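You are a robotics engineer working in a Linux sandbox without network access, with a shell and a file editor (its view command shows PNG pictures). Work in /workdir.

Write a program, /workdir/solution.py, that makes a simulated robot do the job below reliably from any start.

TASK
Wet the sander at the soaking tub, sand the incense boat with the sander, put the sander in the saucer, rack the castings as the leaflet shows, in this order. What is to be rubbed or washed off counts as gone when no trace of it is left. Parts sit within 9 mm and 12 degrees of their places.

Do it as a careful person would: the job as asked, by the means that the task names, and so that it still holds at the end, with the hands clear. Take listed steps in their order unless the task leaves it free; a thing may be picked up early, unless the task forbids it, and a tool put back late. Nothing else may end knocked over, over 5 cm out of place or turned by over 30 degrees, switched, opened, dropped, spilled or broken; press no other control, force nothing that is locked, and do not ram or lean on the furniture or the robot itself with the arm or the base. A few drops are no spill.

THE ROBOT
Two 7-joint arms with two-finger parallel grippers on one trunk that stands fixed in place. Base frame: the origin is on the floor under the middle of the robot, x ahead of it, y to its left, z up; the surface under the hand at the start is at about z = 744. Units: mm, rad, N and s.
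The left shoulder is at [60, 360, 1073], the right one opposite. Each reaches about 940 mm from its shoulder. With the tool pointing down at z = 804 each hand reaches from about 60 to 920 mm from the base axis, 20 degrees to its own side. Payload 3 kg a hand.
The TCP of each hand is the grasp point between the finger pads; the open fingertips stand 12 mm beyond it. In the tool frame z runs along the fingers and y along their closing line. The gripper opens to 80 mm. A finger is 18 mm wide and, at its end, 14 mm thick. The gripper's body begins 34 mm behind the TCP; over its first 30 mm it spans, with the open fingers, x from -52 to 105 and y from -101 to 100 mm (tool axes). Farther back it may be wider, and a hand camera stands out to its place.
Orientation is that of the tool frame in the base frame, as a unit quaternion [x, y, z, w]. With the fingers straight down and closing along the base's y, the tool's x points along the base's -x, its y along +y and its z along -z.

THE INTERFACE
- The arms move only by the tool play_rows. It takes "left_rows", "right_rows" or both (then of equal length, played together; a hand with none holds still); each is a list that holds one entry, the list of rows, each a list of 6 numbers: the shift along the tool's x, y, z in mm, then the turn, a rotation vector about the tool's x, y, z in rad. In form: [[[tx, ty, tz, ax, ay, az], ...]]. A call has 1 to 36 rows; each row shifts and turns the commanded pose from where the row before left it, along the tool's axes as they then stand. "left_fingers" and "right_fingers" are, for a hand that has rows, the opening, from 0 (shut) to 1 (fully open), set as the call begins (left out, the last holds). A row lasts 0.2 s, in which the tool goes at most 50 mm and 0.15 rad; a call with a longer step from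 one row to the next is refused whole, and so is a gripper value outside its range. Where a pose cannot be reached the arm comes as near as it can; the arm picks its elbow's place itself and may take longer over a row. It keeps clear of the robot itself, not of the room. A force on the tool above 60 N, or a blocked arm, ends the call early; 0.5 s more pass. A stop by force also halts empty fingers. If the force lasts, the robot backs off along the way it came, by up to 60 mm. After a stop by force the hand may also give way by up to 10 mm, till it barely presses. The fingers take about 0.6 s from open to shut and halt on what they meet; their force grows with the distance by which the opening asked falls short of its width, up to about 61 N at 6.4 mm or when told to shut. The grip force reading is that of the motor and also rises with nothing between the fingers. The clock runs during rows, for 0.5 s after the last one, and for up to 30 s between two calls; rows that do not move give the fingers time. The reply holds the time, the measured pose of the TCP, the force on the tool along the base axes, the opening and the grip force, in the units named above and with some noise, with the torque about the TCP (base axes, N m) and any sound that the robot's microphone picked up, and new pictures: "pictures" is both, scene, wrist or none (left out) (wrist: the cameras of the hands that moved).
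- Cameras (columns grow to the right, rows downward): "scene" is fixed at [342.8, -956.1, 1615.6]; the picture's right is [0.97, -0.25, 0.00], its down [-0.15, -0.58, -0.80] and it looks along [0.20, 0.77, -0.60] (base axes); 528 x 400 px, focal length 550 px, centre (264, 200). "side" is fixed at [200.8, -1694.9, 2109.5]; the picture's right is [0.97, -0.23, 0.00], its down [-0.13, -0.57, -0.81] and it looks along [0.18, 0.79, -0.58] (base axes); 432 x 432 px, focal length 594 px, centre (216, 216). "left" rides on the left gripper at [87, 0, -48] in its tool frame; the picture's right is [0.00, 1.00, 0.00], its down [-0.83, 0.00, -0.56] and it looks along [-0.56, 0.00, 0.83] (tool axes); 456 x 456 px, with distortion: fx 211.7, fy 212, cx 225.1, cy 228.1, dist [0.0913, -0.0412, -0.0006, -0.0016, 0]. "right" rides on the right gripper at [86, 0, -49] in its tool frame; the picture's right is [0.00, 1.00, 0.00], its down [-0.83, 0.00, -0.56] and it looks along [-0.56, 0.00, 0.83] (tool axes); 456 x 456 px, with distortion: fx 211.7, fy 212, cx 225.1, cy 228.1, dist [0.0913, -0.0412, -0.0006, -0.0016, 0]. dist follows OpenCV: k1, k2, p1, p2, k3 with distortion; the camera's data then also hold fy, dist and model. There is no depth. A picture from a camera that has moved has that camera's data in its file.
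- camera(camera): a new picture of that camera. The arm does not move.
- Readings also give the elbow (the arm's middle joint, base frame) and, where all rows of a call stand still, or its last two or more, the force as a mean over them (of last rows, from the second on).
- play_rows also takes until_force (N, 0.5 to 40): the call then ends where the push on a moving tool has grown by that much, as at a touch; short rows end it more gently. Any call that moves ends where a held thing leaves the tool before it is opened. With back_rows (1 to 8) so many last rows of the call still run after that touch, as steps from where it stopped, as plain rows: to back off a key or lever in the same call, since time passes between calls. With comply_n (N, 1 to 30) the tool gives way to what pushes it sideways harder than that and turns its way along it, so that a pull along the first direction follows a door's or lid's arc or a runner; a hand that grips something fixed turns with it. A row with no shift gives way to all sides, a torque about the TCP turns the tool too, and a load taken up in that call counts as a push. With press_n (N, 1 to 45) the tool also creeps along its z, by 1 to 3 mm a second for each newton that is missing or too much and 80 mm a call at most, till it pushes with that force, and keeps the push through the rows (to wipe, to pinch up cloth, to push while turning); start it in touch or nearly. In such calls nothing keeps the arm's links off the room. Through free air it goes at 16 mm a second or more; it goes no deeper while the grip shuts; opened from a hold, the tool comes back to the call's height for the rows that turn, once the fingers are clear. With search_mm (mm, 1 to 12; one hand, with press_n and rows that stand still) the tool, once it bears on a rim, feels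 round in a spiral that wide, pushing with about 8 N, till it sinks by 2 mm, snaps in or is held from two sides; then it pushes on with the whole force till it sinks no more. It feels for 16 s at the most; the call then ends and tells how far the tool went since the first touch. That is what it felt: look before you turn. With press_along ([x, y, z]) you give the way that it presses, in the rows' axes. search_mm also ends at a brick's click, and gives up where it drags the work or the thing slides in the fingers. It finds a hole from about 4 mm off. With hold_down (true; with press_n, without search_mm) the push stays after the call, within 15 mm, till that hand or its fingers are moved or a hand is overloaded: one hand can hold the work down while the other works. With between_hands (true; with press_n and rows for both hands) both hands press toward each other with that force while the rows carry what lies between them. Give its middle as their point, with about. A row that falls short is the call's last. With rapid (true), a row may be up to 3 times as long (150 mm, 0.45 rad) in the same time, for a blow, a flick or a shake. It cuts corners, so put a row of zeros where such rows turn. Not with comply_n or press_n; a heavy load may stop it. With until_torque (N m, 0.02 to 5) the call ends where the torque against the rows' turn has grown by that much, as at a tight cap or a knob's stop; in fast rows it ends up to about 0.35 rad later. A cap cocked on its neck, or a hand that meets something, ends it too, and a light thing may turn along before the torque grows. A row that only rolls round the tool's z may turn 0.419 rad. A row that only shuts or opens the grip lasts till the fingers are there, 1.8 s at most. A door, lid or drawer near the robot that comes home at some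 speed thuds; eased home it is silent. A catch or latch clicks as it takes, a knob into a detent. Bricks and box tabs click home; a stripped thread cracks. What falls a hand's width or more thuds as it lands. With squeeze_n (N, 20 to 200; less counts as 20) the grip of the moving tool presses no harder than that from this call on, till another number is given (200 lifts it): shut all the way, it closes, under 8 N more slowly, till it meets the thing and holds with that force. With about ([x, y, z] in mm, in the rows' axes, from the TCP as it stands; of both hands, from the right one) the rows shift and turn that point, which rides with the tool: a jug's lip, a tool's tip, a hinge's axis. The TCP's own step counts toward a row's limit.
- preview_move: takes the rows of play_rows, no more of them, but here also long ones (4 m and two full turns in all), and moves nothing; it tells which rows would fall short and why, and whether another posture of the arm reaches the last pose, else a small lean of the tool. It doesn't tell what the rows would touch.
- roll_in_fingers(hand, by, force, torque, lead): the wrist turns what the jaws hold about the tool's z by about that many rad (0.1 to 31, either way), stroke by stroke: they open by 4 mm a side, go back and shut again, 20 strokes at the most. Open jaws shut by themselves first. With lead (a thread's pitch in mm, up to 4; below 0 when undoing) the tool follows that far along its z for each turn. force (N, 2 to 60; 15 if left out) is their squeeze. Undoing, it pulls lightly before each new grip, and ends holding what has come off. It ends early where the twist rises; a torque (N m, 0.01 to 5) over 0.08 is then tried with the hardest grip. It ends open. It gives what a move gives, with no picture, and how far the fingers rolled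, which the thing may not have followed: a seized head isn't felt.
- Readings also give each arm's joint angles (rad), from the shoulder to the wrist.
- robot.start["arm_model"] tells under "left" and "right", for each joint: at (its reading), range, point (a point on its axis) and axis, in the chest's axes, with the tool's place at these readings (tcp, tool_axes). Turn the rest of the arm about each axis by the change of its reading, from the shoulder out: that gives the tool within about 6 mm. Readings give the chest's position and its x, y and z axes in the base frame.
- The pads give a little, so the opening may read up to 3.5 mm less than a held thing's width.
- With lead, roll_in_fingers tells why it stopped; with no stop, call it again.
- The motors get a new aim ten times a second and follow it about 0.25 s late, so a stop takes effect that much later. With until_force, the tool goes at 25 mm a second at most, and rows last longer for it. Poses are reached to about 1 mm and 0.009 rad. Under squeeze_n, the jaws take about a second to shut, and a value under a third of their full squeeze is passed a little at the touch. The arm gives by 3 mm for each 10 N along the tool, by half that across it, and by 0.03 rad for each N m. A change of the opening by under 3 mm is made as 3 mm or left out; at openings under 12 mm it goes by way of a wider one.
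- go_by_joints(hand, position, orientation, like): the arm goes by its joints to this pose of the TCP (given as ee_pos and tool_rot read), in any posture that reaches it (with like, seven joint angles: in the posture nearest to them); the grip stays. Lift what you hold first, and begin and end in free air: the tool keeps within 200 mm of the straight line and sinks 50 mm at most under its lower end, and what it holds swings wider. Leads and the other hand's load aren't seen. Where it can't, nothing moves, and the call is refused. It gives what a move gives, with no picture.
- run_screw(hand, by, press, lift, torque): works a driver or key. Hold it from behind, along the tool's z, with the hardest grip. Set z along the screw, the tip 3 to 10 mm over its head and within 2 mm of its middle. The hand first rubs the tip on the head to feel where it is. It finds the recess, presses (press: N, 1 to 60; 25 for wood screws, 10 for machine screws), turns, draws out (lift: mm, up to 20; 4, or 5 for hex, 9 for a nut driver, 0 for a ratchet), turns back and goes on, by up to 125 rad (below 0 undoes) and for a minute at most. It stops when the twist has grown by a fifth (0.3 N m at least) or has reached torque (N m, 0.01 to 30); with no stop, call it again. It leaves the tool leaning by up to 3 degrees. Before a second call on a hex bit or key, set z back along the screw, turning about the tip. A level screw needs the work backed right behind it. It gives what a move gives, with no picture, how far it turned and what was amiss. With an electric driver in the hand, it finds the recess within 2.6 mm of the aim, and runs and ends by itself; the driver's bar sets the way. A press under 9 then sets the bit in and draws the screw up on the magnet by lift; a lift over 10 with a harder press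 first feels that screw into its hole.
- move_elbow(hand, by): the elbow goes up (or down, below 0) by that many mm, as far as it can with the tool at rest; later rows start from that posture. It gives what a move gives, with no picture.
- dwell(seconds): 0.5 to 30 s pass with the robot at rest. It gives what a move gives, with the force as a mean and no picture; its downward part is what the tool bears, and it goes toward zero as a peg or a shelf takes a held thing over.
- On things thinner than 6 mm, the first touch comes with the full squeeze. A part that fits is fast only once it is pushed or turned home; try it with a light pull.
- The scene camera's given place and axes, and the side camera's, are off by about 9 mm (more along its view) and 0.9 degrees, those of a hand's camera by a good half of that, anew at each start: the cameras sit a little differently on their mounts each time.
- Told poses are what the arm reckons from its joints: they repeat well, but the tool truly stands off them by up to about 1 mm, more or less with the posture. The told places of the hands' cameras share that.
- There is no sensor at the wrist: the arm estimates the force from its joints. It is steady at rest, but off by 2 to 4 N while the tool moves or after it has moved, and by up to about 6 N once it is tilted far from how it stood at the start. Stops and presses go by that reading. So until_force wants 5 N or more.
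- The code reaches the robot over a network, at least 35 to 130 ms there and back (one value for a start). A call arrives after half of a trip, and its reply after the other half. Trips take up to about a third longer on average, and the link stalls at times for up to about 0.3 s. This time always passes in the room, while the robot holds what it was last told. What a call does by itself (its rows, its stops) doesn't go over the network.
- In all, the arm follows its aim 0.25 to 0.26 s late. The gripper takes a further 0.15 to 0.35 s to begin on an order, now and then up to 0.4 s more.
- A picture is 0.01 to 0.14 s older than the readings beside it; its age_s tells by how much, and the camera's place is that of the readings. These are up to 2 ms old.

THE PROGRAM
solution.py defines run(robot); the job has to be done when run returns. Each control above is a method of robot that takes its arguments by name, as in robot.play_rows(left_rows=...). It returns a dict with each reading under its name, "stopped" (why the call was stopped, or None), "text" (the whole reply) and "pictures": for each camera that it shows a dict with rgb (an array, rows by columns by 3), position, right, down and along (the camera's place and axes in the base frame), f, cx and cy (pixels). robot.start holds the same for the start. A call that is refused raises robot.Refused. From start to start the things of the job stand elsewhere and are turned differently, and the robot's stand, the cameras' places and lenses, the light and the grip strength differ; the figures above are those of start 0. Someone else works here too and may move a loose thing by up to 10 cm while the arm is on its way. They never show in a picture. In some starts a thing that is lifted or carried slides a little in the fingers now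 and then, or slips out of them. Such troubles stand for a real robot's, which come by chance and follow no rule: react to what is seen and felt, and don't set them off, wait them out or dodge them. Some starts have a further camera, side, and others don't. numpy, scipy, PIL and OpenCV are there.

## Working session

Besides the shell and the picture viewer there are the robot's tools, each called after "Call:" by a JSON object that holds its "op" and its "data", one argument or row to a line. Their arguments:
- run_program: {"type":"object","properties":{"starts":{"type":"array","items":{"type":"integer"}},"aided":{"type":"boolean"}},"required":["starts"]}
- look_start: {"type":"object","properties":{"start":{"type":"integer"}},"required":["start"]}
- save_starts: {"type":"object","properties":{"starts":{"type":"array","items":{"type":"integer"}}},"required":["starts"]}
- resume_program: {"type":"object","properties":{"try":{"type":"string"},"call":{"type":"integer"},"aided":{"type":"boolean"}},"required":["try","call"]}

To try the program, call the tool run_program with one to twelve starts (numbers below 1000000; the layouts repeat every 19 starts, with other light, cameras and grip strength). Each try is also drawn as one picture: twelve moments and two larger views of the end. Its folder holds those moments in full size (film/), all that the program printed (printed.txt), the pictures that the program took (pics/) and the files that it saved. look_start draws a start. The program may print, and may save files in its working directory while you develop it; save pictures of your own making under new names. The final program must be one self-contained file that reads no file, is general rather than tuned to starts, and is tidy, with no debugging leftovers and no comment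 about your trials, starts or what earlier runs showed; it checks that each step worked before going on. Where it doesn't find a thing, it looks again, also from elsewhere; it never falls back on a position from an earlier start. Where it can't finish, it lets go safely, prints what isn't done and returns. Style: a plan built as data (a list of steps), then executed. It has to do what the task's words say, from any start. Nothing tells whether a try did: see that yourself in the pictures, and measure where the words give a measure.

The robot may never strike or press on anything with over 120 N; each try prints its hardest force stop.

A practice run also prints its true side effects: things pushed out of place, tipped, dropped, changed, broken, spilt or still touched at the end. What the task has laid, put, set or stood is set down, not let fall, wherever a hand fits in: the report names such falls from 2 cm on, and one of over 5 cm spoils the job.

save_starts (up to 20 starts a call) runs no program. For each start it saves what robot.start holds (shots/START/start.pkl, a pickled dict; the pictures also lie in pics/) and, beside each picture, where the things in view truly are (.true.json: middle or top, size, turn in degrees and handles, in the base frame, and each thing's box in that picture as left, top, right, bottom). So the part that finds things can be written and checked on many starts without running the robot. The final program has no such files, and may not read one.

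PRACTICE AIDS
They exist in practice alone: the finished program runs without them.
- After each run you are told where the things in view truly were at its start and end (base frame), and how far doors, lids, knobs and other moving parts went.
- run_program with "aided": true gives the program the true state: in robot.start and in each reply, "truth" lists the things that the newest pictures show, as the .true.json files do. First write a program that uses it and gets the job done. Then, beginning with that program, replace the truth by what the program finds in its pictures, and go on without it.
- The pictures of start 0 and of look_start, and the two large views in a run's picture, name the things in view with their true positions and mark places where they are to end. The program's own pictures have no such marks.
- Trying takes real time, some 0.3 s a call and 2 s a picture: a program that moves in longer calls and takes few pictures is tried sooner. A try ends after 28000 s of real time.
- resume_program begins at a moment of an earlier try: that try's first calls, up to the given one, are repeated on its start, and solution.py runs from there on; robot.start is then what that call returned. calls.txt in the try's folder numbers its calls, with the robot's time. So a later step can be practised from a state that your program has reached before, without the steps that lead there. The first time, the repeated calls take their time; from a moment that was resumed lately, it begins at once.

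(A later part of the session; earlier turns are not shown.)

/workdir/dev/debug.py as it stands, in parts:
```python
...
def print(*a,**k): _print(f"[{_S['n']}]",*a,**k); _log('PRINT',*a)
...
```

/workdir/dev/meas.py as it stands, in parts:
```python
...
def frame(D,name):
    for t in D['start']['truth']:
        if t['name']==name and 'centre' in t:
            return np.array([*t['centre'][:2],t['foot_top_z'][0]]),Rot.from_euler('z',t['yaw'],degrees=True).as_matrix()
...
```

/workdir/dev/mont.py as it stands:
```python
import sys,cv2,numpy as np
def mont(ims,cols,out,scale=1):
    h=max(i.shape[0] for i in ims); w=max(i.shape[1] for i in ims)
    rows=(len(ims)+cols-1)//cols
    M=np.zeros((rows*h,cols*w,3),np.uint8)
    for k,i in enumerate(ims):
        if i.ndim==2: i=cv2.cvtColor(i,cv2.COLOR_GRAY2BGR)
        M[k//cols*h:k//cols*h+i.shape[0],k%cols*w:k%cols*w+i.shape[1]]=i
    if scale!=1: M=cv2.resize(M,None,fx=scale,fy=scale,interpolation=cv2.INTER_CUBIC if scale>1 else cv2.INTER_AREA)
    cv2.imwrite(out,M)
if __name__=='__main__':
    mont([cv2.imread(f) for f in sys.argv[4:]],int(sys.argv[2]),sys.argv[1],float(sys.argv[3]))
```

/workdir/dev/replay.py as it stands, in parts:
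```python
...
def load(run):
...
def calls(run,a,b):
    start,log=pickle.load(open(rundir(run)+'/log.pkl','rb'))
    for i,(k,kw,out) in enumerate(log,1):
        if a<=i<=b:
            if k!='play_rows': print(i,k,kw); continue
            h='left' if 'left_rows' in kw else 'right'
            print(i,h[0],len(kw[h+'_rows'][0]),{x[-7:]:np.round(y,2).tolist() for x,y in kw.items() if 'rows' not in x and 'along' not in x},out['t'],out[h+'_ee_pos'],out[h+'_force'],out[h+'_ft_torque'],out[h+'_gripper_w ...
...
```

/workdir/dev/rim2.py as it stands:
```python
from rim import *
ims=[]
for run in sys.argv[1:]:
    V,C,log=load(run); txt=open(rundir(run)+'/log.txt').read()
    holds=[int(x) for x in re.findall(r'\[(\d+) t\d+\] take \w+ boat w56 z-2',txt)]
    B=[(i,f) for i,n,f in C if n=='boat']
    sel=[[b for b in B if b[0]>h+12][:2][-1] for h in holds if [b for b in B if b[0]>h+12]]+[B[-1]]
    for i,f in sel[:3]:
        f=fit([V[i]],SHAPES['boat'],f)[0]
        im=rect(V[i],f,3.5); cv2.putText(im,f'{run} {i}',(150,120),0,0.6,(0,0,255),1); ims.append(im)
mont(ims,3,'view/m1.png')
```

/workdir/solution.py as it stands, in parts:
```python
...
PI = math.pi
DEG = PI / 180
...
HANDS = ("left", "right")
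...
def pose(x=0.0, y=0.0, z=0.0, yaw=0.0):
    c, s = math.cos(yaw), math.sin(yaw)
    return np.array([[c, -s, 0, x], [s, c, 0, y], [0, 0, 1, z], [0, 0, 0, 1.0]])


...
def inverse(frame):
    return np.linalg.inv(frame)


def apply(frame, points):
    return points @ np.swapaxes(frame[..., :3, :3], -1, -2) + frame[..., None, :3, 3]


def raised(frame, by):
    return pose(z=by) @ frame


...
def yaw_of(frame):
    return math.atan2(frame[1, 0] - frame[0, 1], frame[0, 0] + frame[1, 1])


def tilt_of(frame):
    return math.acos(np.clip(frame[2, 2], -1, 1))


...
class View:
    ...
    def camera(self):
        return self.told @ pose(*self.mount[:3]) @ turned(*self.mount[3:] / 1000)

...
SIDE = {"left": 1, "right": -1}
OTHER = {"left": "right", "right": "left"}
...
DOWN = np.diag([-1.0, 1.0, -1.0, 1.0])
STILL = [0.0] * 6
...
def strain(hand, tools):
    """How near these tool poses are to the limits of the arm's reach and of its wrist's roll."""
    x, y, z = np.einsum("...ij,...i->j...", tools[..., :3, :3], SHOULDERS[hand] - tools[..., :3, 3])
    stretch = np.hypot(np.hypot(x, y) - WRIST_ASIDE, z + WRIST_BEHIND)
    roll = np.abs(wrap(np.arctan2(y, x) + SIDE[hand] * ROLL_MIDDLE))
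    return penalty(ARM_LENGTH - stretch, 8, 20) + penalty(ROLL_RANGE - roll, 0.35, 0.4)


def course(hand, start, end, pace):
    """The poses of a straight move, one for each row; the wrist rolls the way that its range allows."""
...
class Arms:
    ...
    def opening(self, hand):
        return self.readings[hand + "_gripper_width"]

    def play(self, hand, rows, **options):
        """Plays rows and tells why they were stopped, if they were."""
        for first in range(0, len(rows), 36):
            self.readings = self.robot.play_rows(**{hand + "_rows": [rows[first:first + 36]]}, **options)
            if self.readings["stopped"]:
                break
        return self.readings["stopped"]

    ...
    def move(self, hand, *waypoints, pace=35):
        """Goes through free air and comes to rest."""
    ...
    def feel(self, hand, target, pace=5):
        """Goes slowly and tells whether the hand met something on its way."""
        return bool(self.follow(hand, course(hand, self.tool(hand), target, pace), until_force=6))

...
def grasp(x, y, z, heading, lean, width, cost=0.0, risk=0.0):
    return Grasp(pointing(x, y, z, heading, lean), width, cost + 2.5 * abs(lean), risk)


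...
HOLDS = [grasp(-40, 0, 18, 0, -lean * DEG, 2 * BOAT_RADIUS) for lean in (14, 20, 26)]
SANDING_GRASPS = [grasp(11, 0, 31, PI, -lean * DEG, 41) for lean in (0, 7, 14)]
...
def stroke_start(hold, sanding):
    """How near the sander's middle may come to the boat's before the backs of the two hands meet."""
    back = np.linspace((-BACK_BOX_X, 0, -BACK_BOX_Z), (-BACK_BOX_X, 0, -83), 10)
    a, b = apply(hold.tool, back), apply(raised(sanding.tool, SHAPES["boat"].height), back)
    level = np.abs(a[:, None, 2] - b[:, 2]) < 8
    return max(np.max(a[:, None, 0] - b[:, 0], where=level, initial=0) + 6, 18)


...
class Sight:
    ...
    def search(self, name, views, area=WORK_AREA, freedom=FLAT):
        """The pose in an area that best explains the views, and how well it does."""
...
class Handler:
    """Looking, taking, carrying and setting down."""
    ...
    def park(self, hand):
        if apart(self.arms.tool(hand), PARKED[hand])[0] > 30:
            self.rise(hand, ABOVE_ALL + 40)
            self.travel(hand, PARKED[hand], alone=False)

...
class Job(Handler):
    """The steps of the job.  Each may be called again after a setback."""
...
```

```bash
cd /workdir && cat dev/rim.py dev/lib.py && cd dev && python3 rim2.py 011_2 011_4 010_10 2>&1 | tail -3; ls -la view/m1.png ../view/m1.png; sed -n 70,90p ../runs/011_start2/calls.txt
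```

```text
from replay import *
def rect(v,f,k=5):
    xs,ys=np.meshgrid(np.arange(-70,70,1/k),np.arange(33,-33,-1/k))
    px=v.project(apply(f,np.dstack([xs,ys,0*xs+20]))).astype(np.float32)
    return cv2.remap(v.rgb[...,::-1],px,None,cv2.INTER_CUBIC)
if __name__=='__main__':
    ims=[]
    for run in sys.argv[1:]:
        V,C,log=load(run)
        for i,n,f in C:
            if n=='boat':
                f=fit([V[i]],SHAPES['boat'],f)[0]
                im=rect(V[i],f,3.5); cv2.putText(im,f'{run} {i}',(150,120),0,0.6,(0,0,255),1); ims.append(im)
    mont(ims,3,'view/m1.png')
import sys,pickle,glob,time
sys.path.insert(0,'/workdir/dev')
exec(compile(''.join(open(f).read() for f in sorted(glob.glob('/workdir/src/*.py'))),'/workdir/solution.py','exec'))
from mont import mont
np.set_printoptions(precision=2,suppress=True,linewidth=170)
NAMES={'soaking tub':'tub','incense boat':'boat','peg drainer':'drainer','drainer leaflet':'leaflet'}
def true_places(tr):
    out={}
    for t in tr:
        n=NAMES.get(t['name'],t['name'])
        if 'centre' not in t or n not in SHAPES: continue
        if n in out: n='second taper pot'
        out[n]=pose(*t['centre'][:2],t['foot_top_z'][0],t['yaw']*DEG)
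    return out
def tool_of(read,h):
    T=np.eye(4); T[:3,:3]=Rotation.from_quat(read[h+'_tool_rot']).as_matrix(); T[:3,3]=read[h+'_ee_pos']; return T
def overlay(view,places,k=2,hiders=None):
    im=cv2.resize(view.rgb[...,::-1],None,fx=k,fy=k,interpolation=cv2.INTER_CUBIC)
    for n,f in places.items():
        m=match_edges(view,SHAPES[n],f,1.5,hiders[n] if hiders else None)
        if m is None: continue
        for p,o,s in zip(m.pixels,m.offsets,m.strengths):
            q=((p+.5)*k-.5)*16
            cv2.circle(im,(int(q[0]),int(q[1])),12 if k<3 else 18,(0,255,0) if s>.5 and abs(o)<1.5 else (0,0,255),-1,cv2.LINE_AA,4)
    return im
def dataset(s,mounts=None):
    D=pickle.load(open(f'/workdir/runs/009_start{s}/data.pkl','rb'))
    M=mounts or {h:np.zeros(6) for h in HANDS}
    def mk():
        V=[]
        for v in D['views']:
            w=View(v['pic'],M[v['hand']],tool_of(v['read'],v['hand']),80); w.hand=v['hand']; w.tag=v['tag']; V.append(w)
        return V
    V=mk()
    if not mounts:
        for h in HANDS: M[h][:]=mount_from_features([v for v in V if v.hand==h][:5])
        V=mk()
    return V,M,true_places(D['start']['truth'])
def hider(places,name,T):
    def hide(points,eye):
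        out=hidden(points,eye,[(b,f) for n,f in places.items() if n!=name and n not in HOLLOW for b in SHAPES[n].solids])
        if name in POTS: out|=points[:,2]<T+WATER+2
        elif name!='tub': out|=hidden(points,eye,[(SHAPES['tub'].solids[0],places['tub'])])
        return out
    return hide
    V,C,log=load(run); txt=open(rundir(run)+'/log.txt').read()
                           ~~~~^^^^^^^^^^^^^^^^^^^^^^^^
FileNotFoundError: [Errno 2] No such file or directory: '/workdir/runs/010_start10/log.txt'
-rw-r--r-- 1 agent agent 1312832 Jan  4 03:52 ../view/m1.png
70 196.6 s play_rows
71 198.1 s play_rows
72 202.5 s play_rows
73 204.5 s play_rows
74 211.3 s play_rows
75 212.8 s play_rows
76 216.6 s play_rows
77 219.4 s play_rows
78 221.0 s play_rows
79 222.0 s play_rows
80 223.7 s play_rows
81 226.1 s play_rows
82 234.1 s play_rows
83 235.1 s play_rows
84 237.3 s play_rows
85 242.0 s play_rows
86 243.8 s play_rows
87 245.4 s play_rows
88 246.8 s play_rows
89 247.0 s camera
90 248.1 s play_rowsls: cannot access 'view/m1.png': No such file or directory
```

```bash
cd /workdir && python3 - <<'E'
import re,glob
for d in sorted(glob.glob('runs/011*')):
    t=[float(l.split()[1]) for l in open(d+'/calls.txt') if l[0].isdigit()]
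    txt=open(d+'/log.txt').read()
    for m in re.finditer(r'take \w+ boat w56 z-2.*\n.*\n\[(\d+) t\d+\]\s+took True',txt):
        n=int(m.group(1))
        print(d,n,[round(b-a,1) for a,b in zip(t[n-1:n+12],t[n:n+13])])
E
```

```text
runs/011_start0 98 [6.1, 1.0, 1.1, 1.2, 1.8, 1.6, 1.4, 4.3, 2.0, 0.0, 1.8, 1.4, 4.3]
runs/011_start0 112 [6.1, 1.0, 1.2, 1.1, 1.5, 1.6, 1.3, 4.4, 2.0, 0.0, 1.8, 1.3, 4.4]
runs/011_start0 126 [6.2, 1.0]
runs/011_start2 73 [6.8, 1.5, 3.8, 2.8, 1.6, 1.0, 1.7, 2.4, 8.0, 1.0, 2.2, 4.7, 1.8]
runs/011_start2 136 [6.9, 1.4, 3.8, 2.4, 7.8, 1.1, 1.8, 2.5, 7.9, 1.0, 2.3, 4.6, 1.8]
runs/011_start3 74 [7.8, 1.4, 3.8, 2.3, 7.8, 1.0, 1.6, 2.5, 7.8, 1.0, 2.2, 5.1, 1.8]
runs/011_start3 138 [7.8, 1.4, 3.8, 2.5, 7.8, 1.0, 1.6, 2.5, 7.9, 1.0, 2.2, 5.2, 1.8]
runs/011_start4 70 [4.3, 1.4, 3.8, 2.2, 8.5, 1.0, 1.5, 2.3, 7.7, 1.0, 2.2, 4.3, 1.8]
runs/011_start4 134 [4.3, 1.4, 3.7, 2.1, 7.8, 0.9, 1.6, 2.0, 7.8, 0.9, 2.2, 4.3, 1.8]
runs/011_start5 75 [7.4, 1.4, 3.7, 2.7, 1.4, 0.9, 1.6, 2.5, 7.8, 0.9, 2.3, 5.0, 1.9]
```

```bash
cd /workdir && python3 dev/rim2.py 011_2 011_3 011_4 && echo ok
```

```text
ok
```

View /workdir/view/m1.png

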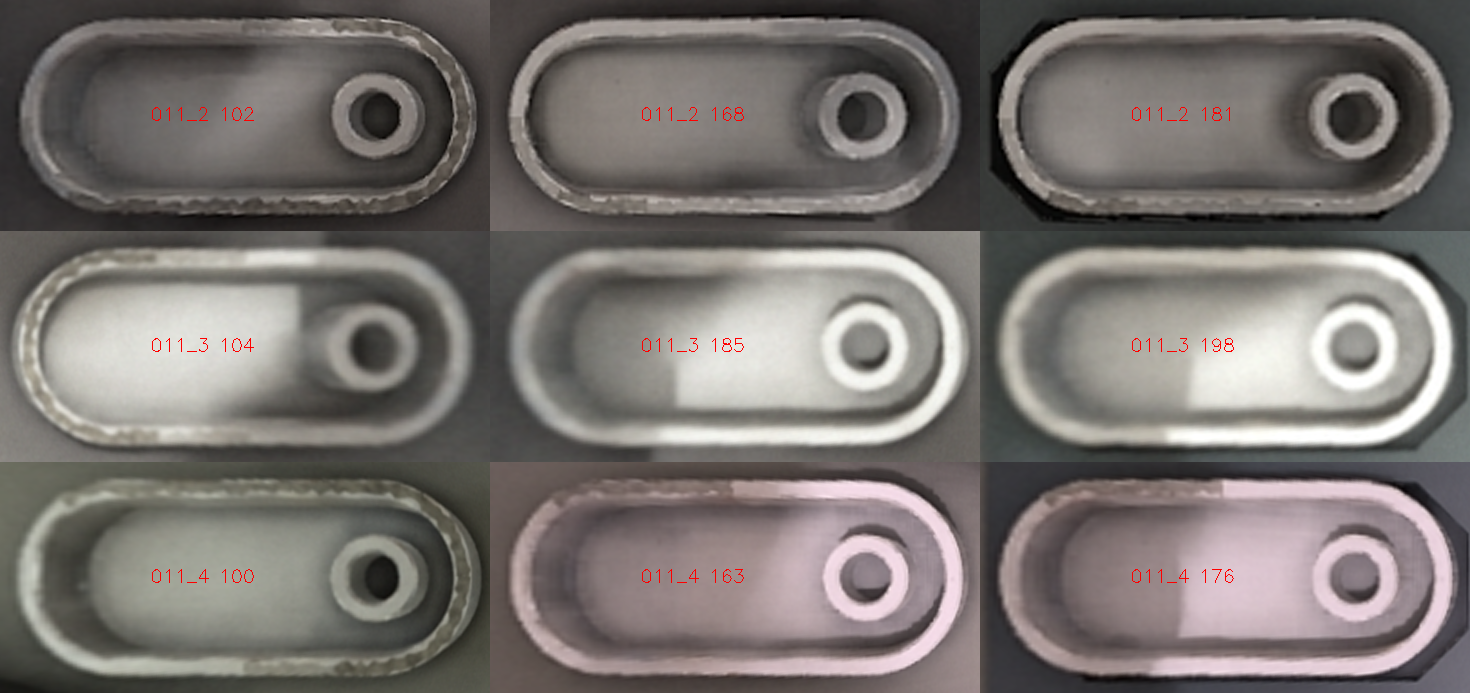

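```bash
cd /workdir && cat > dev/exp1.py <<'E'

def run(robot):
    job=Job(robot); A=job.arms
    hand='right' if A.opening('right')<45 else 'left'
    holder=A.tool(OTHER[hand]); lean=round(tilt_of(holder@DOWN)/DEG)
    hold=min(HOLDS,key=lambda g:abs(tilt_of(g.tool@DOWN)/DEG-lean))
    sl=round(tilt_of(A.tool(hand)@DOWN)/DEG)
    sanding=SANDING_GRASPS[1 if hand=='right' else 2]
    f=holder@inverse(hold.tool); frame=pose(*f[:2,3],745.5,yaw_of(f))
    def over(x,y,z=0): return frame@pose(x,y,20+z)@sanding.tool
    def say(tag,pic=False):
        r=A.readings; p=inverse(frame)@A.tool(hand)@inverse(sanding.tool)
        s=f"{tag} t{r['t']} pad {p[:3,3].round(1)} F {(frame[:3,:3].T@r[hand+'_force']).round(1)} T {(frame[:3,:3].T@r[hand+'_ft_torque']).round(2)} Fh {(frame[:3,:3].T@r[OTHER[hand]+'_force']).round(1)} w{A.opening(hand)} {r[hand+'_gripper_force']} {(r['stopped'] or '')[:60]} "+str([l[:200] for l in r['text'].split('\n') if not l.startswith(('left_','right_','chest','t:','stopped','done'))])
        if pic:
            tr=robot.camera(camera='scene')['truth']
            s+=str([(t['name'],apply(inverse(frame),np.array([t['centre']]))[0].round(1).tolist(),t['tilt']) for t in tr if t['name'] in('sander','incense boat')])
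        print(s)
    A.move(hand,raised(A.tool(hand),1),over(92,0,200),over(92,0,105),over(42,0,85)); say('above',1)
    near=stroke_start(hold,sanding); print('near',near)
    for side in (12,-12):
        A.feel(hand,over(42,side,8)); say('8')
        A.feel(hand,over(42,side,-8),pace=1.5); say('touch',1)
        tool=A.tool(hand)
        inward=np.r_[tool[:3,:3].T@frame[:3,0]*(near-42)/2,0,0,0]
        for k in range(2):
            for way in (1,-1):
                A.play(hand,[(way*inward).tolist()]*2+[STILL]*3,press_n=8,press_along=(-tool[2,:3]).tolist()); say(f'stroke {way}',1)
        stroke=[(way*inward).tolist() for way in (1,1,0,-1,-1,0)]
        A.play(hand,stroke*6,press_n=8,press_along=(-tool[2,:3]).tolist()); say('strokes',1)
        A.move(hand,over(42,side,12)); say('up',1)
E
cat src/*.py dev/exp1.py > solution.py
```

```text
(no output)
```

Call:
{"op": "resume_program", "data": {
  "try": "011_start4",
  "call": 70,
  "aided": true
}}

```text
start 4: the program ran to its end; ended at 234 s after 32 calls; force stops 0; side effects: drain boat is still touched; wet block is still touched; picture: runs/015_start4/film.png
truly, at the start (base frame, mm): sander middle [488.0, -177.0, 765.0], turned -151.0 degrees; soaking tub middle [616.0, 29.0, 786.0], turned 80.0 degrees; incense boat middle [610.0, -226.0, 755.0], turned 136.0 degrees; saucer top [379.0, -380.0, 748.0], turned 85.0 degrees; peg drainer middle [580.0, -460.0, 781.0], turned -107.0 degrees; taper pot middle [667.0, -33.0, 783.0], turned 80.0 degrees; taper pot middle [677.0, 80.0, 783.0], turned 80.0 degrees; cube pot middle [565.0, 90.0, 771.0], turned 80.0 degrees; six-sided pot middle [555.0, -23.0, 776.0], turned 80.0 degrees; saucer middle [379.0, -380.0, 753.0], turned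 -95.0 degrees; liner flask middle [472.0, -688.0, 799.0], turned -102.0 degrees; soap pump middle [552.0, -745.0, 807.0], turned -102.0 degrees; pump stand middle [561.0, -747.0, 784.0], turned -102.0 degrees; drainer leaflet middle [842.0, -256.0, 878.0], turned -102.0 degrees; dispenser sleeve middle [454.0, -771.0, 787.0], turned -102.0 degrees; soap holder middle [357.0, -725.0, 757.0], turned -102.0 degrees
truly, at the end (base frame, mm): sander middle [465.0, -339.0, 795.0], turned -91.0 degrees; soaking tub middle [616.0, 29.0, 786.0], turned 80.0 degrees; incense boat middle [478.0, -299.0, 755.0], turned 89.0 degrees; saucer top [379.0, -380.0, 748.0], turned 85.0 degrees; peg drainer middle [580.0, -460.0, 781.0], turned -107.0 degrees; taper pot middle [667.0, -33.0, 783.0], turned 80.0 degrees; taper pot middle [677.0, 80.0, 783.0], turned 80.0 degrees; cube pot middle [565.0, 90.0, 771.0], turned 80.0 degrees; six-sided pot middle [555.0, -23.0, 776.0], turned 80.0 degrees; saucer middle [379.0, -380.0, 753.0], turned -95.0 degrees; liner flask middle [472.0, -688.0, 799.0], turned -102.0 degrees; drainer leaflet middle [842.0, -256.0, 878.0], turned -102.0 degrees; soap holder middle [357.0, -725.0, 757.0], turned -102.0 degrees; soap pump middle [552.0, -745.0, 807.0], turned -102.0 degrees; pump stand middle [561.0, -747.0, 784.0], turned -102.0 degrees; dispenser sleeve middle [454.0, -771.0, 787.0], turned -102.0 degrees
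9 19.6] F [-3.3 -1.3 12.3] T [-0.09  0.02 -0.05] Fh [ 1.4 -1.3 -0.4] w40.0 53.4  ["right joints allow a turn about the tool's z of: [4.538, -2.793]"][('sander', [40.5, 13.1, 39.5], 0), ('incense boat', [0.7, -1.4, 9.5], 0)]
up t214.9 pad [43.  11.  28.4] F [-0.1  0.8 -2.2] T [-0.15 -0.02 -0.09] Fh [-1.6 -0.6 -0.1] w40.0 54.3  ["right joints allow a turn about the tool's z of: [4.538, -2.793]"][('sander', [42.6, 10.1, 48.5], 0), ('incense boat', [-0.3, -0.4, 9.5], 0)]
8 t216.5 pad [ 42.5 -12.6  28.4] F [ 0.8 -0.7 -0.9] T [-0.    0.14 -0.03] Fh [-1.6 -0.3  0. ] w40.0 53.8  ["right joints allow a turn about the tool's z of: [4.538, -2.793]"]
touch t218.8 pad [ 41.5 -11.5  19.9] F [ 1.  -0.1 -1.3] T [0.02 0.11 0.04] Fh [-1.6 -0.4  0. ] w40.0 53.8 stopped in row 9 (right hand): the force on the tool changed ["right joints allow a turn about the tool's z of: [4.538, -2.793]"][('sander', [40.8, -12.9, 39.5], 0), ('incense boat', [0.7, -1.4, 9.5], 0)]
stroke 1 t220.4 pad [ 22.1 -11.2  19.6] F [ 1.3 -5.5 14.5] T [-0.01 -0.29 -0.24] Fh [-1.2 -0.8  0.4] w40.0 53.4  ["right joints allow a turn about the tool's z of: [1.571, -2.967]"][('sander', [21.8, -12.1, 39.5], 0), ('incense boat', [-0.3, -1.4, 9.5], 0)]
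stroke -1 t222.0 pad [ 41.  -10.9  19.6] F [-1.9 -1.8  4.7] T [ 0.03 -0.03 -0.08] Fh [ 0.5 -0.7  0.5] w40.0 53.8  ["right joints allow a turn about the tool's z of: [4.538, -2.793]"][('sander', [40.8, -11.9, 39.5], 0), ('incense boat', [0.7, -1.4, 9.5], 0)]
stroke 1 t223.6 pad [ 22.  -11.   19.6] F [ 3.  -2.5 10.1] T [-0.26  0.57  0.03] Fh [ 1.1 -0.7  0.1] w40.0 54.1  ["right joints allow a turn about the tool's z of: [1.92, -2.967]"][('sander', [21.8, -12.1, 39.5], 0), ('incense boat', [-0.3, -1.4, 9.5], 0)]
stroke -1 t225.2 pad [ 32.7 -13.3  20.8] F [-22.9  -6.5   9.3] T [-0.23  0.67  0.26] Fh [20.9  3.9  0.1] w40.0 53.6  ["right joints allow a turn about the tool's z of: [4.538, -2.793]"][('sander', [31.9, -14.0, 41.5], 3), ('incense boat', [7.7, -1.3, 10.5], 1)]
strokes t233.0 pad [ 41.6 -11.3  19.9] F [-2.1 -0.2  4.1] T [ 0.03 -0.09 -0.13] Fh [ 0.1 -0.3 -0.1] w40.0 53.8  ["right joints allow a turn about the tool's z of: [4.538, -2.793]"][('sander', [40.8, -11.9, 40.5], 1), ('incense boat', [0.7, -0.4, 9.5], 0)]
up t234.0 pad [ 41.8 -13.1  29.4] F [-0.4 -1.4 -2.6] T [ 0.13  0.03 -0.16] Fh [-0.1 -0.8  0.1] w40.0 53.8  ["right joints allow a turn about the tool's z of: [4.538, -2.793]"][('sander', [40.9, -13.9, 49.5], 2), ('incense boat', [0.7, -1.4, 9.5], 0)]
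```

Call:
{"op": "resume_program", "data": {
  "try": "011_start2",
  "call": 73,
  "aided": true
}}

```text
start 2: the program ran to its end; ended at 257 s after 33 calls; force stops 0; side effects: drain boat is still touched; wet block is still touched; picture: runs/016_start2/film.png
truly, at the start (base frame, mm): sander middle [552.0, 19.0, 766.0], turned 152.0 degrees; soaking tub middle [626.0, 256.0, 787.0], turned 100.0 degrees; incense boat middle [762.0, 40.0, 756.0], turned -122.0 degrees; saucer top [561.0, -114.0, 749.0], turned -97.0 degrees; peg drainer middle [760.0, -237.0, 782.0], turned -88.0 degrees; taper pot middle [695.0, 215.0, 784.0], turned 100.0 degrees; taper pot middle [666.0, 325.0, 784.0], turned 100.0 degrees; cube pot middle [557.0, 297.0, 772.0], turned 100.0 degrees; six-sided pot middle [585.0, 187.0, 777.0], turned 100.0 degrees; saucer middle [561.0, -114.0, 754.0], turned 83.0 degrees; liner flask middle [776.0, -487.0, 800.0], turned -80.0 degrees; soap pump middle [871.0, -512.0, 808.0], turned -80.0 degrees; soap holder middle [682.0, -564.0, 758.0], turned -80.0 degrees
truly, at the end (base frame, mm): sander middle [660.0, 50.0, 795.0], turned -90.0 degrees; soaking tub middle [626.0, 256.0, 787.0], turned 100.0 degrees; incense boat middle [649.0, 10.0, 756.0], turned -90.0 degrees; saucer top [561.0, -114.0, 749.0], turned -97.0 degrees; peg drainer middle [760.0, -237.0, 782.0], turned -88.0 degrees; taper pot middle [695.0, 215.0, 784.0], turned 100.0 degrees; taper pot middle [667.0, 325.0, 784.0], turned 100.0 degrees; cube pot middle [557.0, 297.0, 772.0], turned 100.0 degrees; six-sided pot middle [585.0, 187.0, 777.0], turned 100.0 degrees; saucer middle [561.0, -114.0, 754.0], turned 83.0 degrees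; drainer leaflet middle [960.0, 28.0, 878.0], turned -81.0 degrees
], 0)]
strokes t234.8 pad [53.6 11.5 20.2] F [-3.  -1.7  7.8] T [-0.11  0.07 -0.1 ] Fh [ 0.3  0.1 -0.4] w40.0 34.6  ["left joints allow a turn about the tool's z of: [2.967, -4.014]"][('sander', [53.5, 11.6, 40.5], 0), ('incense boat', [0.6, 0.1, 10.5], 0)]
up t235.9 pad [43.6 12.6 28. ] F [ 0.4 -0.6 -0.2] T [-0.2   0.16  0.11] Fh [0.8 0.3 0. ] w40.0 34.3  ["left joints allow a turn about the tool's z of: [2.967, -3.84]"][('sander', [43.5, 12.5, 47.5], 0), ('incense boat', [0.6, 0.1, 10.5], 0)]
8 t237.7 pad [ 41.5 -12.4  27.9] F [ 0.1  0.6 -0.5] T [-0.24  0.18  0.05] Fh [ 0.8  0.2 -0.2] w40.0 33.8  ["left joints allow a turn about the tool's z of: [2.967, -3.84]"]
touch t240.2 pad [ 42.5 -13.3  20.2] F [-0.4  1.  -0.4] T [-0.28  0.22  0.  ] Fh [-0.5  0.4 -0.2] w40.0 33.9 stopped in row 9 (left hand): the force on the tool changed  ["left joints allow a turn about the tool's z of: [2.967, -3.84]"][('sander', [41.7, -13.5, 40.5], 0), ('incense boat', [0.6, 0.1, 10.5], 0)]
stroke 1 t242.3 pad [ 20.1 -13.1  20.2] F [0.1 1.  8.5] T [-0.17  0.22  0.02] Fh [-0.9  1.1  0.3] w40.0 34.2  ["left joints allow a turn about the tool's z of: [2.967, 0.0]"][('sander', [19.7, -12.7, 40.5], 0), ('incense boat', [0.6, 0.1, 10.5], 0)]
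stroke -1 t244.0 pad [ 41.  -13.2  20.1] F [-2.1 -1.1  7.9] T [-0.04 -0.08 -0.09] Fh [ 2.3 -2.1  0.6] w40.0 34.1  ["left joints allow a turn about the tool's z of: [2.967, -3.84]"][('sander', [39.7, -12.5, 40.5], 0), ('incense boat', [2.6, 1.2, 10.5], 0)]
stroke 1 t245.8 pad [ 20.9 -13.5  20.1] F [1.3 1.  7.2] T [-0.18 -0.13  0.  ] Fh [ 0.1 -1.4 -0.6] w40.0 33.9  ["left joints allow a turn about the tool's z of: [2.967, 0.0]"][('sander', [19.7, -13.7, 40.5], 0), ('incense boat', [0.6, 0.1, 10.5], 0)]
stroke -1 t247.6 pad [ 40.9 -13.5  20.6] F [-0.5 -0.2  7.2] T [-0.08  0.02  0.15] Fh [ 5.4  0.3 -0.7] w40.0 33.4  ["left joints allow a turn about the tool's z of: [2.967, -3.84]"][('sander', [39.7, -13.5, 40.5], 2), ('incense boat', [2.6, 1.2, 10.5], 0)]
strokes t255.5 pad [ 41.6 -13.6  20.8] F [-2.2 -1.2  5.7] T [-0.02 -0.14 -0.03] Fh [ 2.4 -1.3  0.1] w40.0 34.1  ["left joints allow a turn about the tool's z of: [2.967, -3.84]"][('sander', [39.7, -13.5, 42.5], 4), ('incense boat', [1.6, 1.2, 10.5], 0)]
up t256.7 pad [ 42.6 -10.2  27.6] F [-1.1  0.7  0.6] T [-0.34 -0.1   0.11] Fh [-0.9 -2.1 -0.8] w40.0 34.6  ["left joints allow a turn about the tool's z of: [2.967, -3.84]"][('sander', [40.7, -10.5, 49.5], 4), ('incense boat', [0.6, 0.1, 10.5], 0)]
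```

```bash
cd /workdir && for r in 015_start4 016_start2; do sed -e 's/"[a-z]* joints allow a turn[^"]*"//' -e 's/incense //' runs/$r/printed.txt | head -10 | cut -c1-330; done
```

```text
above t192.8 pad [ 41.3  -0.2 105.4] F [ 1.6 -2.  -3. ] T [0.17 0.2  0.03] Fh [-0.4 -1.3 -0.9] w40.0 53.4  [][('sander', [40.7, -0.9, 125.5], 1), ('boat', [-0.3, -0.4, 9.5], 0)]
near 21.895789103092113
8 t196.7 pad [41.5 12.4 27.2] F [ 1.5 -0.4 -0.7] T [-0.01  0.07  0.01] Fh [-0.1 -1.1 -0.4] w40.0 53.6  []
touch t198.9 pad [41.5 12.6 20.1] F [ 0.1  0.3 -0.7] T [-0.06 -0.08 -0.02] Fh [ 0.  -0.2  0.8] w40.0 53.7 stopped in row 8 (right hand): the force on the tool changed [][('sander', [41.5, 12.1, 39.5], 0), ('boat', [0.7, -1.4, 9.5], 0)]
stroke 1 t201.3 pad [22.3 13.3 19.9] F [ 3.  -2.5  9.4] T [ 0.08 -0.05 -0.03] Fh [-2.1  1.1  0.5] w40.0 53.8  [][('sander', [22.5, 12.9, 39.5], 0), ('boat', [-0.3, -1.4, 9.5], 0)]
stroke -1 t202.9 pad [41.3 13.1 19.7] F [-3.  -2.1  9.5] T [-0.11 -0.05 -0.17] Fh [2.8 0.3 0.6] w40.0 53.6  [][('sander', [40.5, 12.1, 39.5], 0), ('boat', [1.7, -1.4, 9.5], 0)]
stroke 1 t204.5 pad [22.  13.1 19.8] F [ 1.1 -0.1  7.5] T [ 0.   -0.11 -0.01] Fh [ 0.2 -1.2  0.5] w40.0 53.8  [][('sander', [21.5, 11.9, 39.5], 0), ('boat', [0.7, -1.4, 9.5], 0)]
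stroke -1 t206.1 pad [40.9 13.2 20. ] F [-2.7 -0.9  7.7] T [-0.18 -0.11 -0.03] Fh [ 0.3 -1.2  0. ] w40.0 54.1  [][('sander', [40.5, 12.1, 39.5], 0), ('boat', [0.7, -1.4, 9.5], 0)]
strokes t213.9 pad [40.4 13.9 19.6] F [-3.3 -1.3 12.3] T [-0.09  0.02 -0.05] Fh [ 1.4 -1.3 -0.4] w40.0 53.4  [][('sander', [40.5, 13.1, 39.5], 0), ('boat', [0.7, -1.4, 9.5], 0)]
up t214.9 pad [43.  11.  28.4] F [-0.1  0.8 -2.2] T [-0.15 -0.02 -0.09] Fh [-1.6 -0.6 -0.1] w40.0 54.3  [][('sander', [42.6, 10.1, 48.5], 0), ('boat', [-0.3, -0.4, 9.5], 0)]
above t213.2 pad [ 44.4  -2.1 103.6] F [-1.1  0.1  0.4] T [-0.2  -0.18  0.11] Fh [ 0.3  0.  -0.5] w40.0 34.2  [][('sander', [44.6, -1.5, 123.5], 1), ('boat', [0.6, 0.1, 10.5], 0)]
near 20.5756231249741
8 t217.3 pad [42.1 12.8 28. ] F [-1.9  0.4  1. ] T [-0.16 -0.09  0.2 ] Fh [-0.1 -0.  -0.9] w40.0 34.2  []
touch t219.8 pad [42.3 11.2 20.3] F [-1.5 -0.2  0.8] T [ 0.03 -0.17  0.13] Fh [-0.7  0.3 -0.3] w40.0 33.7 stopped in row 9 (left hand): the force on the tool changed  [][('sander', [41.5, 11.5, 40.5], 0), ('boat', [0.6, 0.1, 10.5], 0)]
stroke 1 t221.3 pad [33.5 12.1 20.3] F [-1.2 -1.5  4.9] T [ 0.01  0.08 -0.03] Fh [-2.8  0.4  0.1] w40.0 33.6  ["left hand out of reach, approached as far as the arm can: row 1 (row 1: the arm would meet the robot's body; short by 2.0 mm and 0.0 rad)", ][('sander', [33.5, 12.4, 40.5], 0), ('boat', [0.6, 0.1, 10.5], 0)]
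stroke -1 t223.1 pad [53.5 11.5 20.3] F [-3.6 -1.4  8.1] T [-0.18  0.02 -0.01] Fh [-1.6  0.2 -0.6] w40.0 34.5  [][('sander', [53.5, 11.6, 40.5], 0), ('boat', [0.6, 0.1, 10.5], 0)]
stroke 1 t224.9 pad [33.7 11.  20.1] F [-2.3  0.1  6.5] T [-0.25 -0.2   0.03] Fh [-0.7 -0.3  0.2] w40.0 34.2  [][('sander', [33.5, 11.4, 40.5], 0), ('boat', [0.6, 0.1, 10.5], 0)]
stroke -1 t226.7 pad [54.1 10.9 20.4] F [-2.8 -0.3  6.4] T [-0.24 -0.17 -0.07] Fh [-0.4 -0.4 -1.2] w40.0 33.9  [][('sander', [53.5, 11.6, 40.5], 0), ('boat', [0.6, 0.1, 10.5], 0)]
strokes t234.8 pad [53.6 11.5 20.2] F [-3.  -1.7  7.8] T [-0.11  0.07 -0.1 ] Fh [ 0.3  0.1 -0.4] w40.0 34.6  [][('sander', [53.5, 11.6, 40.5], 0), ('boat', [0.6, 0.1, 10.5], 0)]
up t235.9 pad [43.6 12.6 28. ] F [ 0.4 -0.6 -0.2] T [-0.2   0.16  0.11] Fh [0.8 0.3 0. ] w40.0 34.3  [][('sander', [43.5, 12.5, 47.5], 0), ('boat', [0.6, 0.1, 10.5], 0)]
```

```bash
cd /workdir && tail -45 runs/014_start7/solution.py; cat runs/014_start7/printed.txt | head -70; cat dev/t5.py
```

```text
]


def run(robot):
    job = Job(robot)
    for number, step in enumerate(PLAN):
        for attempt in range(3):
            try:
                if attempt:
                    job.recover()
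                step.action(job, *step.arguments)
                break
            except (Setback, robot.Refused) as trouble:
                print(f"{step.words}: {trouble}")
        else:
            print("Not done:", "; ".join(step.words for step in PLAN[number:]))
            return
    print("The job is done.")
import re,pickle
def run(robot):
    H=Handler(robot); a=H.arms
    for h in HANDS: H.park(h)
    def rows(h,wps):
        tools=[]; idx=[]; cur=a.tool(h)
        for w in wps:
            c=course(h,cur,w,500); tools+=c[:-1][7::8]+[w]; idx.append(len(tools)); cur=w
        steps = [inverse(p) @ q for p, q in zip([a.tool(h)] + tools, tools)]
        return [np.r_[s[:3, 3], cv2.Rodrigues(s[:3, :3])[0][:, 0]].tolist() for s in steps],idx
    out={}
    for xy in ((580,0),(720,40),(560,-240),(500,-100)):
      for hand in HANDS:
        for turn in range(-45,46,15):
          for i,hold in enumerate(HOLDS):
            for j,sd in enumerate(SANDING_GRASPS):
                f=pose(*xy,744,SIDE[hand]*PI/2+turn*DEG)
                over=lambda x,y,z:f@pose(x,y,20+z)@sd.tool
                n=stroke_start(hold,sd)
                if n>30 or not np.isfinite(strain(OTHER[hand],f@hold.tool)+strain(hand,over(n,0,0))): continue
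                r1,i1=rows(OTHER[hand],[f@hold.tool])
                r2,i2=rows(hand,[over(140,0,105),over(100,0,70),over(70,0,70),over(70,0,40),over(42,0,40),over(42,0,10),over(42,12,0),over(n,12,0),over(42,-12,0),over(n,-12,0)])
                t=robot.preview_move(**{OTHER[hand]+'_rows':[r1+[STILL]*len(r2)],hand+'_rows':[[STILL]*len(r1)+r2]})['text']
                m=re.search(hand+r' hand would fall short: row ([\d, ]+)',t)
                bad=[int(x) for x in re.findall(r'\d+',m.group(1))] if m else []
                out[xy,hand,turn,i,j]=(''.join('x' if k+len(r1) in bad else '.' for k in i2),t)
    pickle.dump(out,open('prev.pkl','wb'))
from lib import *
L=pickle.load(open('dev/layouts.pkl','rb'))
def fm(f): return f"({f[0,3]:.0f},{f[1,3]:.0f},{yaw_of(f)/DEG:.0f})"
def lean(g): return round(math.asin(g.tool[2,0])/DEG)
def carry(B,name,goals,hands=HANDS,held=None):
    out=[]
    for i in range(4):
        try: leg=B.route(name,B.places[name],goals,hands,held)
        except Setback as e: out.append('FAIL'); break
        c=[B.costs([f],[leg.grasp],name)[0,HANDS.index(leg.hand),0] for f in (B.places[name],leg.target)]
        done=any(leg.target is g for g in goals)
        out.append(f"{leg.hand[0]} w{leg.grasp.width:.0f} z{leg.grasp.tool[2,3]-SHAPES[name].height:.0f} l{lean(leg.grasp)} {c[0]:.1f}/{c[1]:.1f}"+('' if done else fm(leg.target)))
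        B.places[name]=leg.target; held=None
        if done: break
    return name[:4]+': '+' > '.join(out)
def sym(f,n): return [f@pose(yaw=a) for a in around(n)]
for s in map(int,sys.argv[1:]) if len(sys.argv)>1 else range(19):
    t=time.time(); B=Bench(); B.places=dict(L[s][0]); B.level=B.places['tub'][2,3]; B.mark_border()
    try: st=B.station('left',SANDING_GRASPS)
    except Setback as e: print(s,e); continue
    c=B.station_costs([st.frame],'left',[st.sanding]).min()
    print(s,'station',fm(st.frame),lean(st.hold),lean(st.sanding),round(stroke_start(st.hold,st.sanding)),round(c,1),'t',round(time.time()-t,1),carry(B,'boat',sym(st.frame,2)),
      'pick',B.costs(sym(B.places['sander'],2),[st.sanding],'sander')[:,0,0],'dip',B.costs(sym(raised(B.places['tub'],22),24),[st.sanding],'sander')[:,0,0].min().round(1))
    B.places.pop('sander')
    o=[carry(B,'boat',[B.places['boat']@pose(yaw=PI)],['right'])]
    B.places['sander']=raised(st.frame,200)
    o.append(carry(B,'sander',sym(raised(B.places['saucer'],3.5),2),HANDS,Leg('left',st.sanding,None)))
    D=B.places['drainer']
    o.append(carry(B,'boat',[D@pose(*POCKET,12)])); print('    ',' | '.join(o)); o=[]
    for n,p,k in zip(POTS,PEGS,(1,1,4,6)): o.append(carry(B,n,sym(D@pose(p[0],p[1],16),k if k>1 else 16)))
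    print('    ',' | '.join(o),round(time.time()-t,1))
```

```bash
cd /workdir && cat > dev/exp2.py <<'E'
import re,pickle
def run(robot):
    H=Handler(robot); a=H.arms
    for h in HANDS: H.park(h)
    def rows(h,wps):
        tools=[]; idx=[]; cur=a.tool(h)
        for w in wps:
            c=course(h,cur,w,500); tools+=c[:-1][7::8]+[w]; idx.append(len(tools)); cur=w
        steps = [inverse(p) @ q for p, q in zip([a.tool(h)] + tools, tools)]
        return [np.r_[s[:3, 3], cv2.Rodrigues(s[:3, :3])[0][:, 0]].tolist() for s in steps],idx
    out={}
    for xy in ((450,80),(600,150),(600,0),(740,20),(460,-130),(640,-160),(470,-300),(600,-300)):
      for hand in HANDS:
        for turn in range(-45,46,15):
          for hl,sl in ((20,14),(26,7),(26,14),(20,20),(26,20)):
                hold=grasp(-40,0,18,0,-hl*DEG,56); sd=grasp(11,0,31,PI,-sl*DEG,41)
                f=pose(*xy,744,SIDE[hand]*PI/2+turn*DEG)
                over=lambda x,y,z:f@pose(x,y,20+z)@sd.tool
                if not np.isfinite(strain(OTHER[hand],f@hold.tool)+strain(hand,over(31,0,0))+strain(hand,over(49,0,0))): continue
                r1,i1=rows(OTHER[hand],[f@hold.tool])
                r2,i2=rows(hand,[over(140,0,105),over(100,0,70),over(60,0,70),over(49,0,30)]+[over(x,y,0) for y in (12,-12) for x in (49,39,31,23,15)])
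                t=robot.preview_move(**{OTHER[hand]+'_rows':[r1+[STILL]*len(r2)],hand+'_rows':[[STILL]*len(r1)+r2]})['text']
                m=re.search(hand+r' hand would fall short: row ([\d, ]+)',t)
                bad=[int(x) for x in re.findall(r'\d+',m.group(1))] if m else []
                out[xy,hand,turn,hl,sl]=(''.join('x' if k+len(r1) in bad else '.' for k in i2),t)
    pickle.dump(out,open('prev.pkl','wb'))
E
cat src/*.py dev/exp2.py > solution.py
```

```text
(no output)
```

Call:
{"op": "run_program", "data": {
  "starts": [7],
  "aided": true
}}

```text
start 7: the program ran to its end; ended at 74 s after 502 calls; force stops 0; side effects: none; picture: runs/017_start7/film.png
truly, at the start (base frame, mm): sander middle [624.0, -167.0, 770.0], turned 178.0 degrees; soaking tub middle [591.0, 129.0, 791.0], turned 91.0 degrees; incense boat middle [561.0, -72.0, 760.0], turned -176.0 degrees; saucer top [487.0, -340.0, 753.0], turned 80.0 degrees; peg drainer middle [656.0, -405.0, 786.0], turned -88.0 degrees; taper pot middle [653.0, 78.0, 788.0], turned 91.0 degrees; taper pot middle [642.0, 191.0, 788.0], turned 91.0 degrees; cube pot middle [529.0, 180.0, 776.0], turned 91.0 degrees; six-sided pot middle [540.0, 67.0, 781.0], turned 91.0 degrees; saucer middle [487.0, -340.0, 758.0], turned -100.0 degrees
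truly, at the end (base frame, mm): sander middle [624.0, -167.0, 770.0], turned 178.0 degrees; soaking tub middle [591.0, 129.0, 791.0], turned 91.0 degrees; incense boat middle [561.0, -72.0, 760.0], turned -176.0 degrees; saucer top [487.0, -340.0, 753.0], turned 80.0 degrees; peg drainer middle [656.0, -405.0, 786.0], turned -88.0 degrees; taper pot middle [653.0, 78.0, 788.0], turned 91.0 degrees; taper pot middle [642.0, 191.0, 788.0], turned 91.0 degrees; cube pot middle [529.0, 180.0, 776.0], turned 91.0 degrees; six-sided pot middle [540.0, 67.0, 781.0], turned 91.0 degrees; saucer middle [487.0, -340.0, 758.0], turned -100.0 degrees
```

```bash
cd /workdir && python3 - <<'E'
import pickle,collections
o=pickle.load(open('runs/017_start7/prev.pkl','rb'))
def code(s):
    a=s[:4]; p=s[4:9]; q=s[9:]
    n=min((p+'x').index('x'),(q+'x').index('x'))
    return ('h' if 'x' in a[:2] else 'm' if 'x' in a[2:] else ' ')+str(n)
for c in ((20,14),(26,7),(26,14),(20,20),(26,20)):
    print(c)
    for xy in dict.fromkeys(k[0] for k in o):
        print(f"{str(xy):12}",' | '.join(' '.join(code(o[xy,h,t,*c][0]) if (xy,h,t,*c) in o else ' -' for t in range(-45,46,15)) for h in ('left','right')))
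E
```

```text
(20, 14)
(450, 80)     5  5  5  5  4  3  2 |  3  1 m1 m1  2  2  1
(600, 150)    5  5  5  5  5  5  4 | m2 m1  1  2  2 m1 m0
(600, 0)      5  5  5  5  4  3 m1 |  1  2  3  5  5  5  5
(740, 20)     -  5  5  5  5  5  - |  -  4  5  4  3  3  -
(460, -130)   1  0 m1 m0 m1  1  3 | m2  4  5  5  5  5  5
(640, -160)  h0  0  4  3  2 m1 m1 |  -  5  5  5  5  5  5
(470, -300)   2 m1  1  2  3  4 m5 |  5  5  5  5  5  5  5
(600, -300)   -  -  - m1 m1  2 m2 |  -  -  -  5  5  5  5
(26, 7)
(450, 80)     5  5  0  3  2  2  1 | m2  2  2  2  5  5  5
(600, 150)    5  5  5  5  5  5  3 | m0  1  2  2  2  0 m0
(600, 0)      5  5  5  4  0  2  1 |  2  2  3  3  5  3  5
(740, 20)    h5  5  5  5  5  -  - |  -  3  4  3  1  0  -
(460, -130)   5  5  1  1  2  2 m3 |  2  2  3  5  5  5  5
(640, -160)  m0 m0  0  2  2  1 m0 |  -  5  5  5  5  5  5
(470, -300)   5  3  5  4 m3 m4 m5 |  5  5  5  5  5  5  5
(600, -300)   -  -  -  -  2 m0 m0 |  -  -  -  5  5  5  5
(26, 14)
(450, 80)     5  5  5  5  5  5  4 |  5  5  4  4  5  5  5
(600, 150)    5  5  5  5  5  5  5 |  4  5  4  4  5  1 m0
(600, 0)      5  5  5  5  5  5  4 |  4  5  5  5  5  5  5
(740, 20)     -  5  5  5  5  -  - |  -  5  5  5  3  2  -
(460, -130)   5  5  4  4  5  5  5 | m5  5  5  5  5  5  5
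(640, -160)  h0  2  5  5  4  4  4 |  -  5  5  5  5  5  5
(470, -300)   5  5  5  5  5  5  5 |  5  5  5  5  5  5  5
(600, -300)   -  -  -  4  5  5 m4 |  -  -  -  5  5  5  5
(20, 20)
(450, 80)     5  5  5  5  5  2  3 |  5  4  4  4  4  5  4
(600, 150)    5  5  5  5  5  5  5 |  4  4  4  5  3  0  0
(600, 0)      5  5  5  5  5  5  4 |  4  5  5  5  5  5  5
(740, 20)     -  5  5  5  5  5  - |  -  5  5  5  5 h5  -
(460, -130)   3  4  4  3  4  4  5 | h0  4  5  5  5  5  5
(640, -160)   -  1  3  5  4  3  3 |  -  5  5  5  5  5  5
(470, -300)   4  2  4  5  5  5  5 | m0  5  5  5  5  5  5
(600, -300)   -  -  -  4  4  5  5 |  -  -  -  5  5  5  5
(26, 20)
(450, 80)     5  5  5  5  5  5  5 |  5  5  5  5  5  5  5
(600, 150)    5  5  5  5  5  5  5 |  5  5  5  5  5  3  0
(600, 0)      5  5  5  5  5  5  5 |  5  5  5  5  5  5  5
(740, 20)     -  5  5  5  5  -  - |  -  5  5  5  5 h4  -
(460, -130)   5  5  5  5  5  5  5 | h4  5  5  5  5  5  5
(640, -160)   -  3  5  5  5  5  5 |  -  5  5  5  5  5  5
(470, -300)   5  5  5  5  5  5  5 | m5  5  5  5  5  5  5
(600, -300)   -  -  -  5  5  5  5 |  -  -  -  5  5  5  5
```

```bash
cd /workdir && python3 - <<'E'
import pickle,collections,re
o=pickle.load(open('runs/017_start7/prev.pkl','rb'))
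n=0
for k,(c,t) in o.items():
    if 'x' not in c and 'short' in t:
        n+=1
        if k[3:]==(26,14): print(k,t[:330].replace('\n',' | '))
print(n,len(o)); print([t for c,t in o.values() if 'short' not in t][0])
E
tail -12 runs/011_start3/log.txt | cut -c1-200; grep -n "stock level" runs/011_start3/log.txt | tail -1
```

```text
0 500
every row is in reach
[255 t645]   confirm second taper pot True (649.9,-92.1,732.2,-3) 0.78 err [-0.1, -0.1, 1.2] 0.0 tilt 180
[259 t654]   took True 50.0
[259 t654] set down right (879.4,-428.1,750.2,-68)
[261 t658]   in hand second taper pot  [0.0, 0.4, -0.4] -0.3 err [-0.0, -0.2, 0.3] 0.0 tilt 180
[261 t658]   confirm drainer True (833.6,-339.4,732.2,-91) 0.75 err [0.6, -0.4, 1.2] 0.3 tilt 0
[264 t666]   lowered -0.1 [-0.1, 0.5, -0.3]
[268 t671]   confirm second taper pot True (879.7,-427.8,750.2,-67) 0.87 err [-0.3, 0.2, 1.2] 0.0 tilt 180
[268 t671] PRINT rack the cube pot: no hand can bring the cube pot to its place
[274 t679] PRINT rack the cube pot: no hand can bring the cube pot to its place
[280 t688] PRINT rack the cube pot: no hand can bring the cube pot to its place
[280 t688] PRINT Not done: rack the cube pot; rack the six-sided pot; draw the hands back
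[280 t688] end cpu 67
3:[34 t104] stock level 732.2 tub(726.8,194.4,732.2,-4)0.42 leafl(1028.9,-66.1,732.2,-86)0.92 drain(834.0,-340.1,732.2,-91)0.75 sauce(645.9,-235.1,732.2,-94)0.70 sande(635.2,-33.8,732.2,174)0.87 boat(805.1,-54.8,732.2,34)0.81 cube (661.2,243.1,736.2,9)0.81 taper(771.1,270.6,736.2,175)0.82 six-s(688.7,133.1,736.2,38)0.80 secon(798.4,160.6,736.2,178)0.74
```

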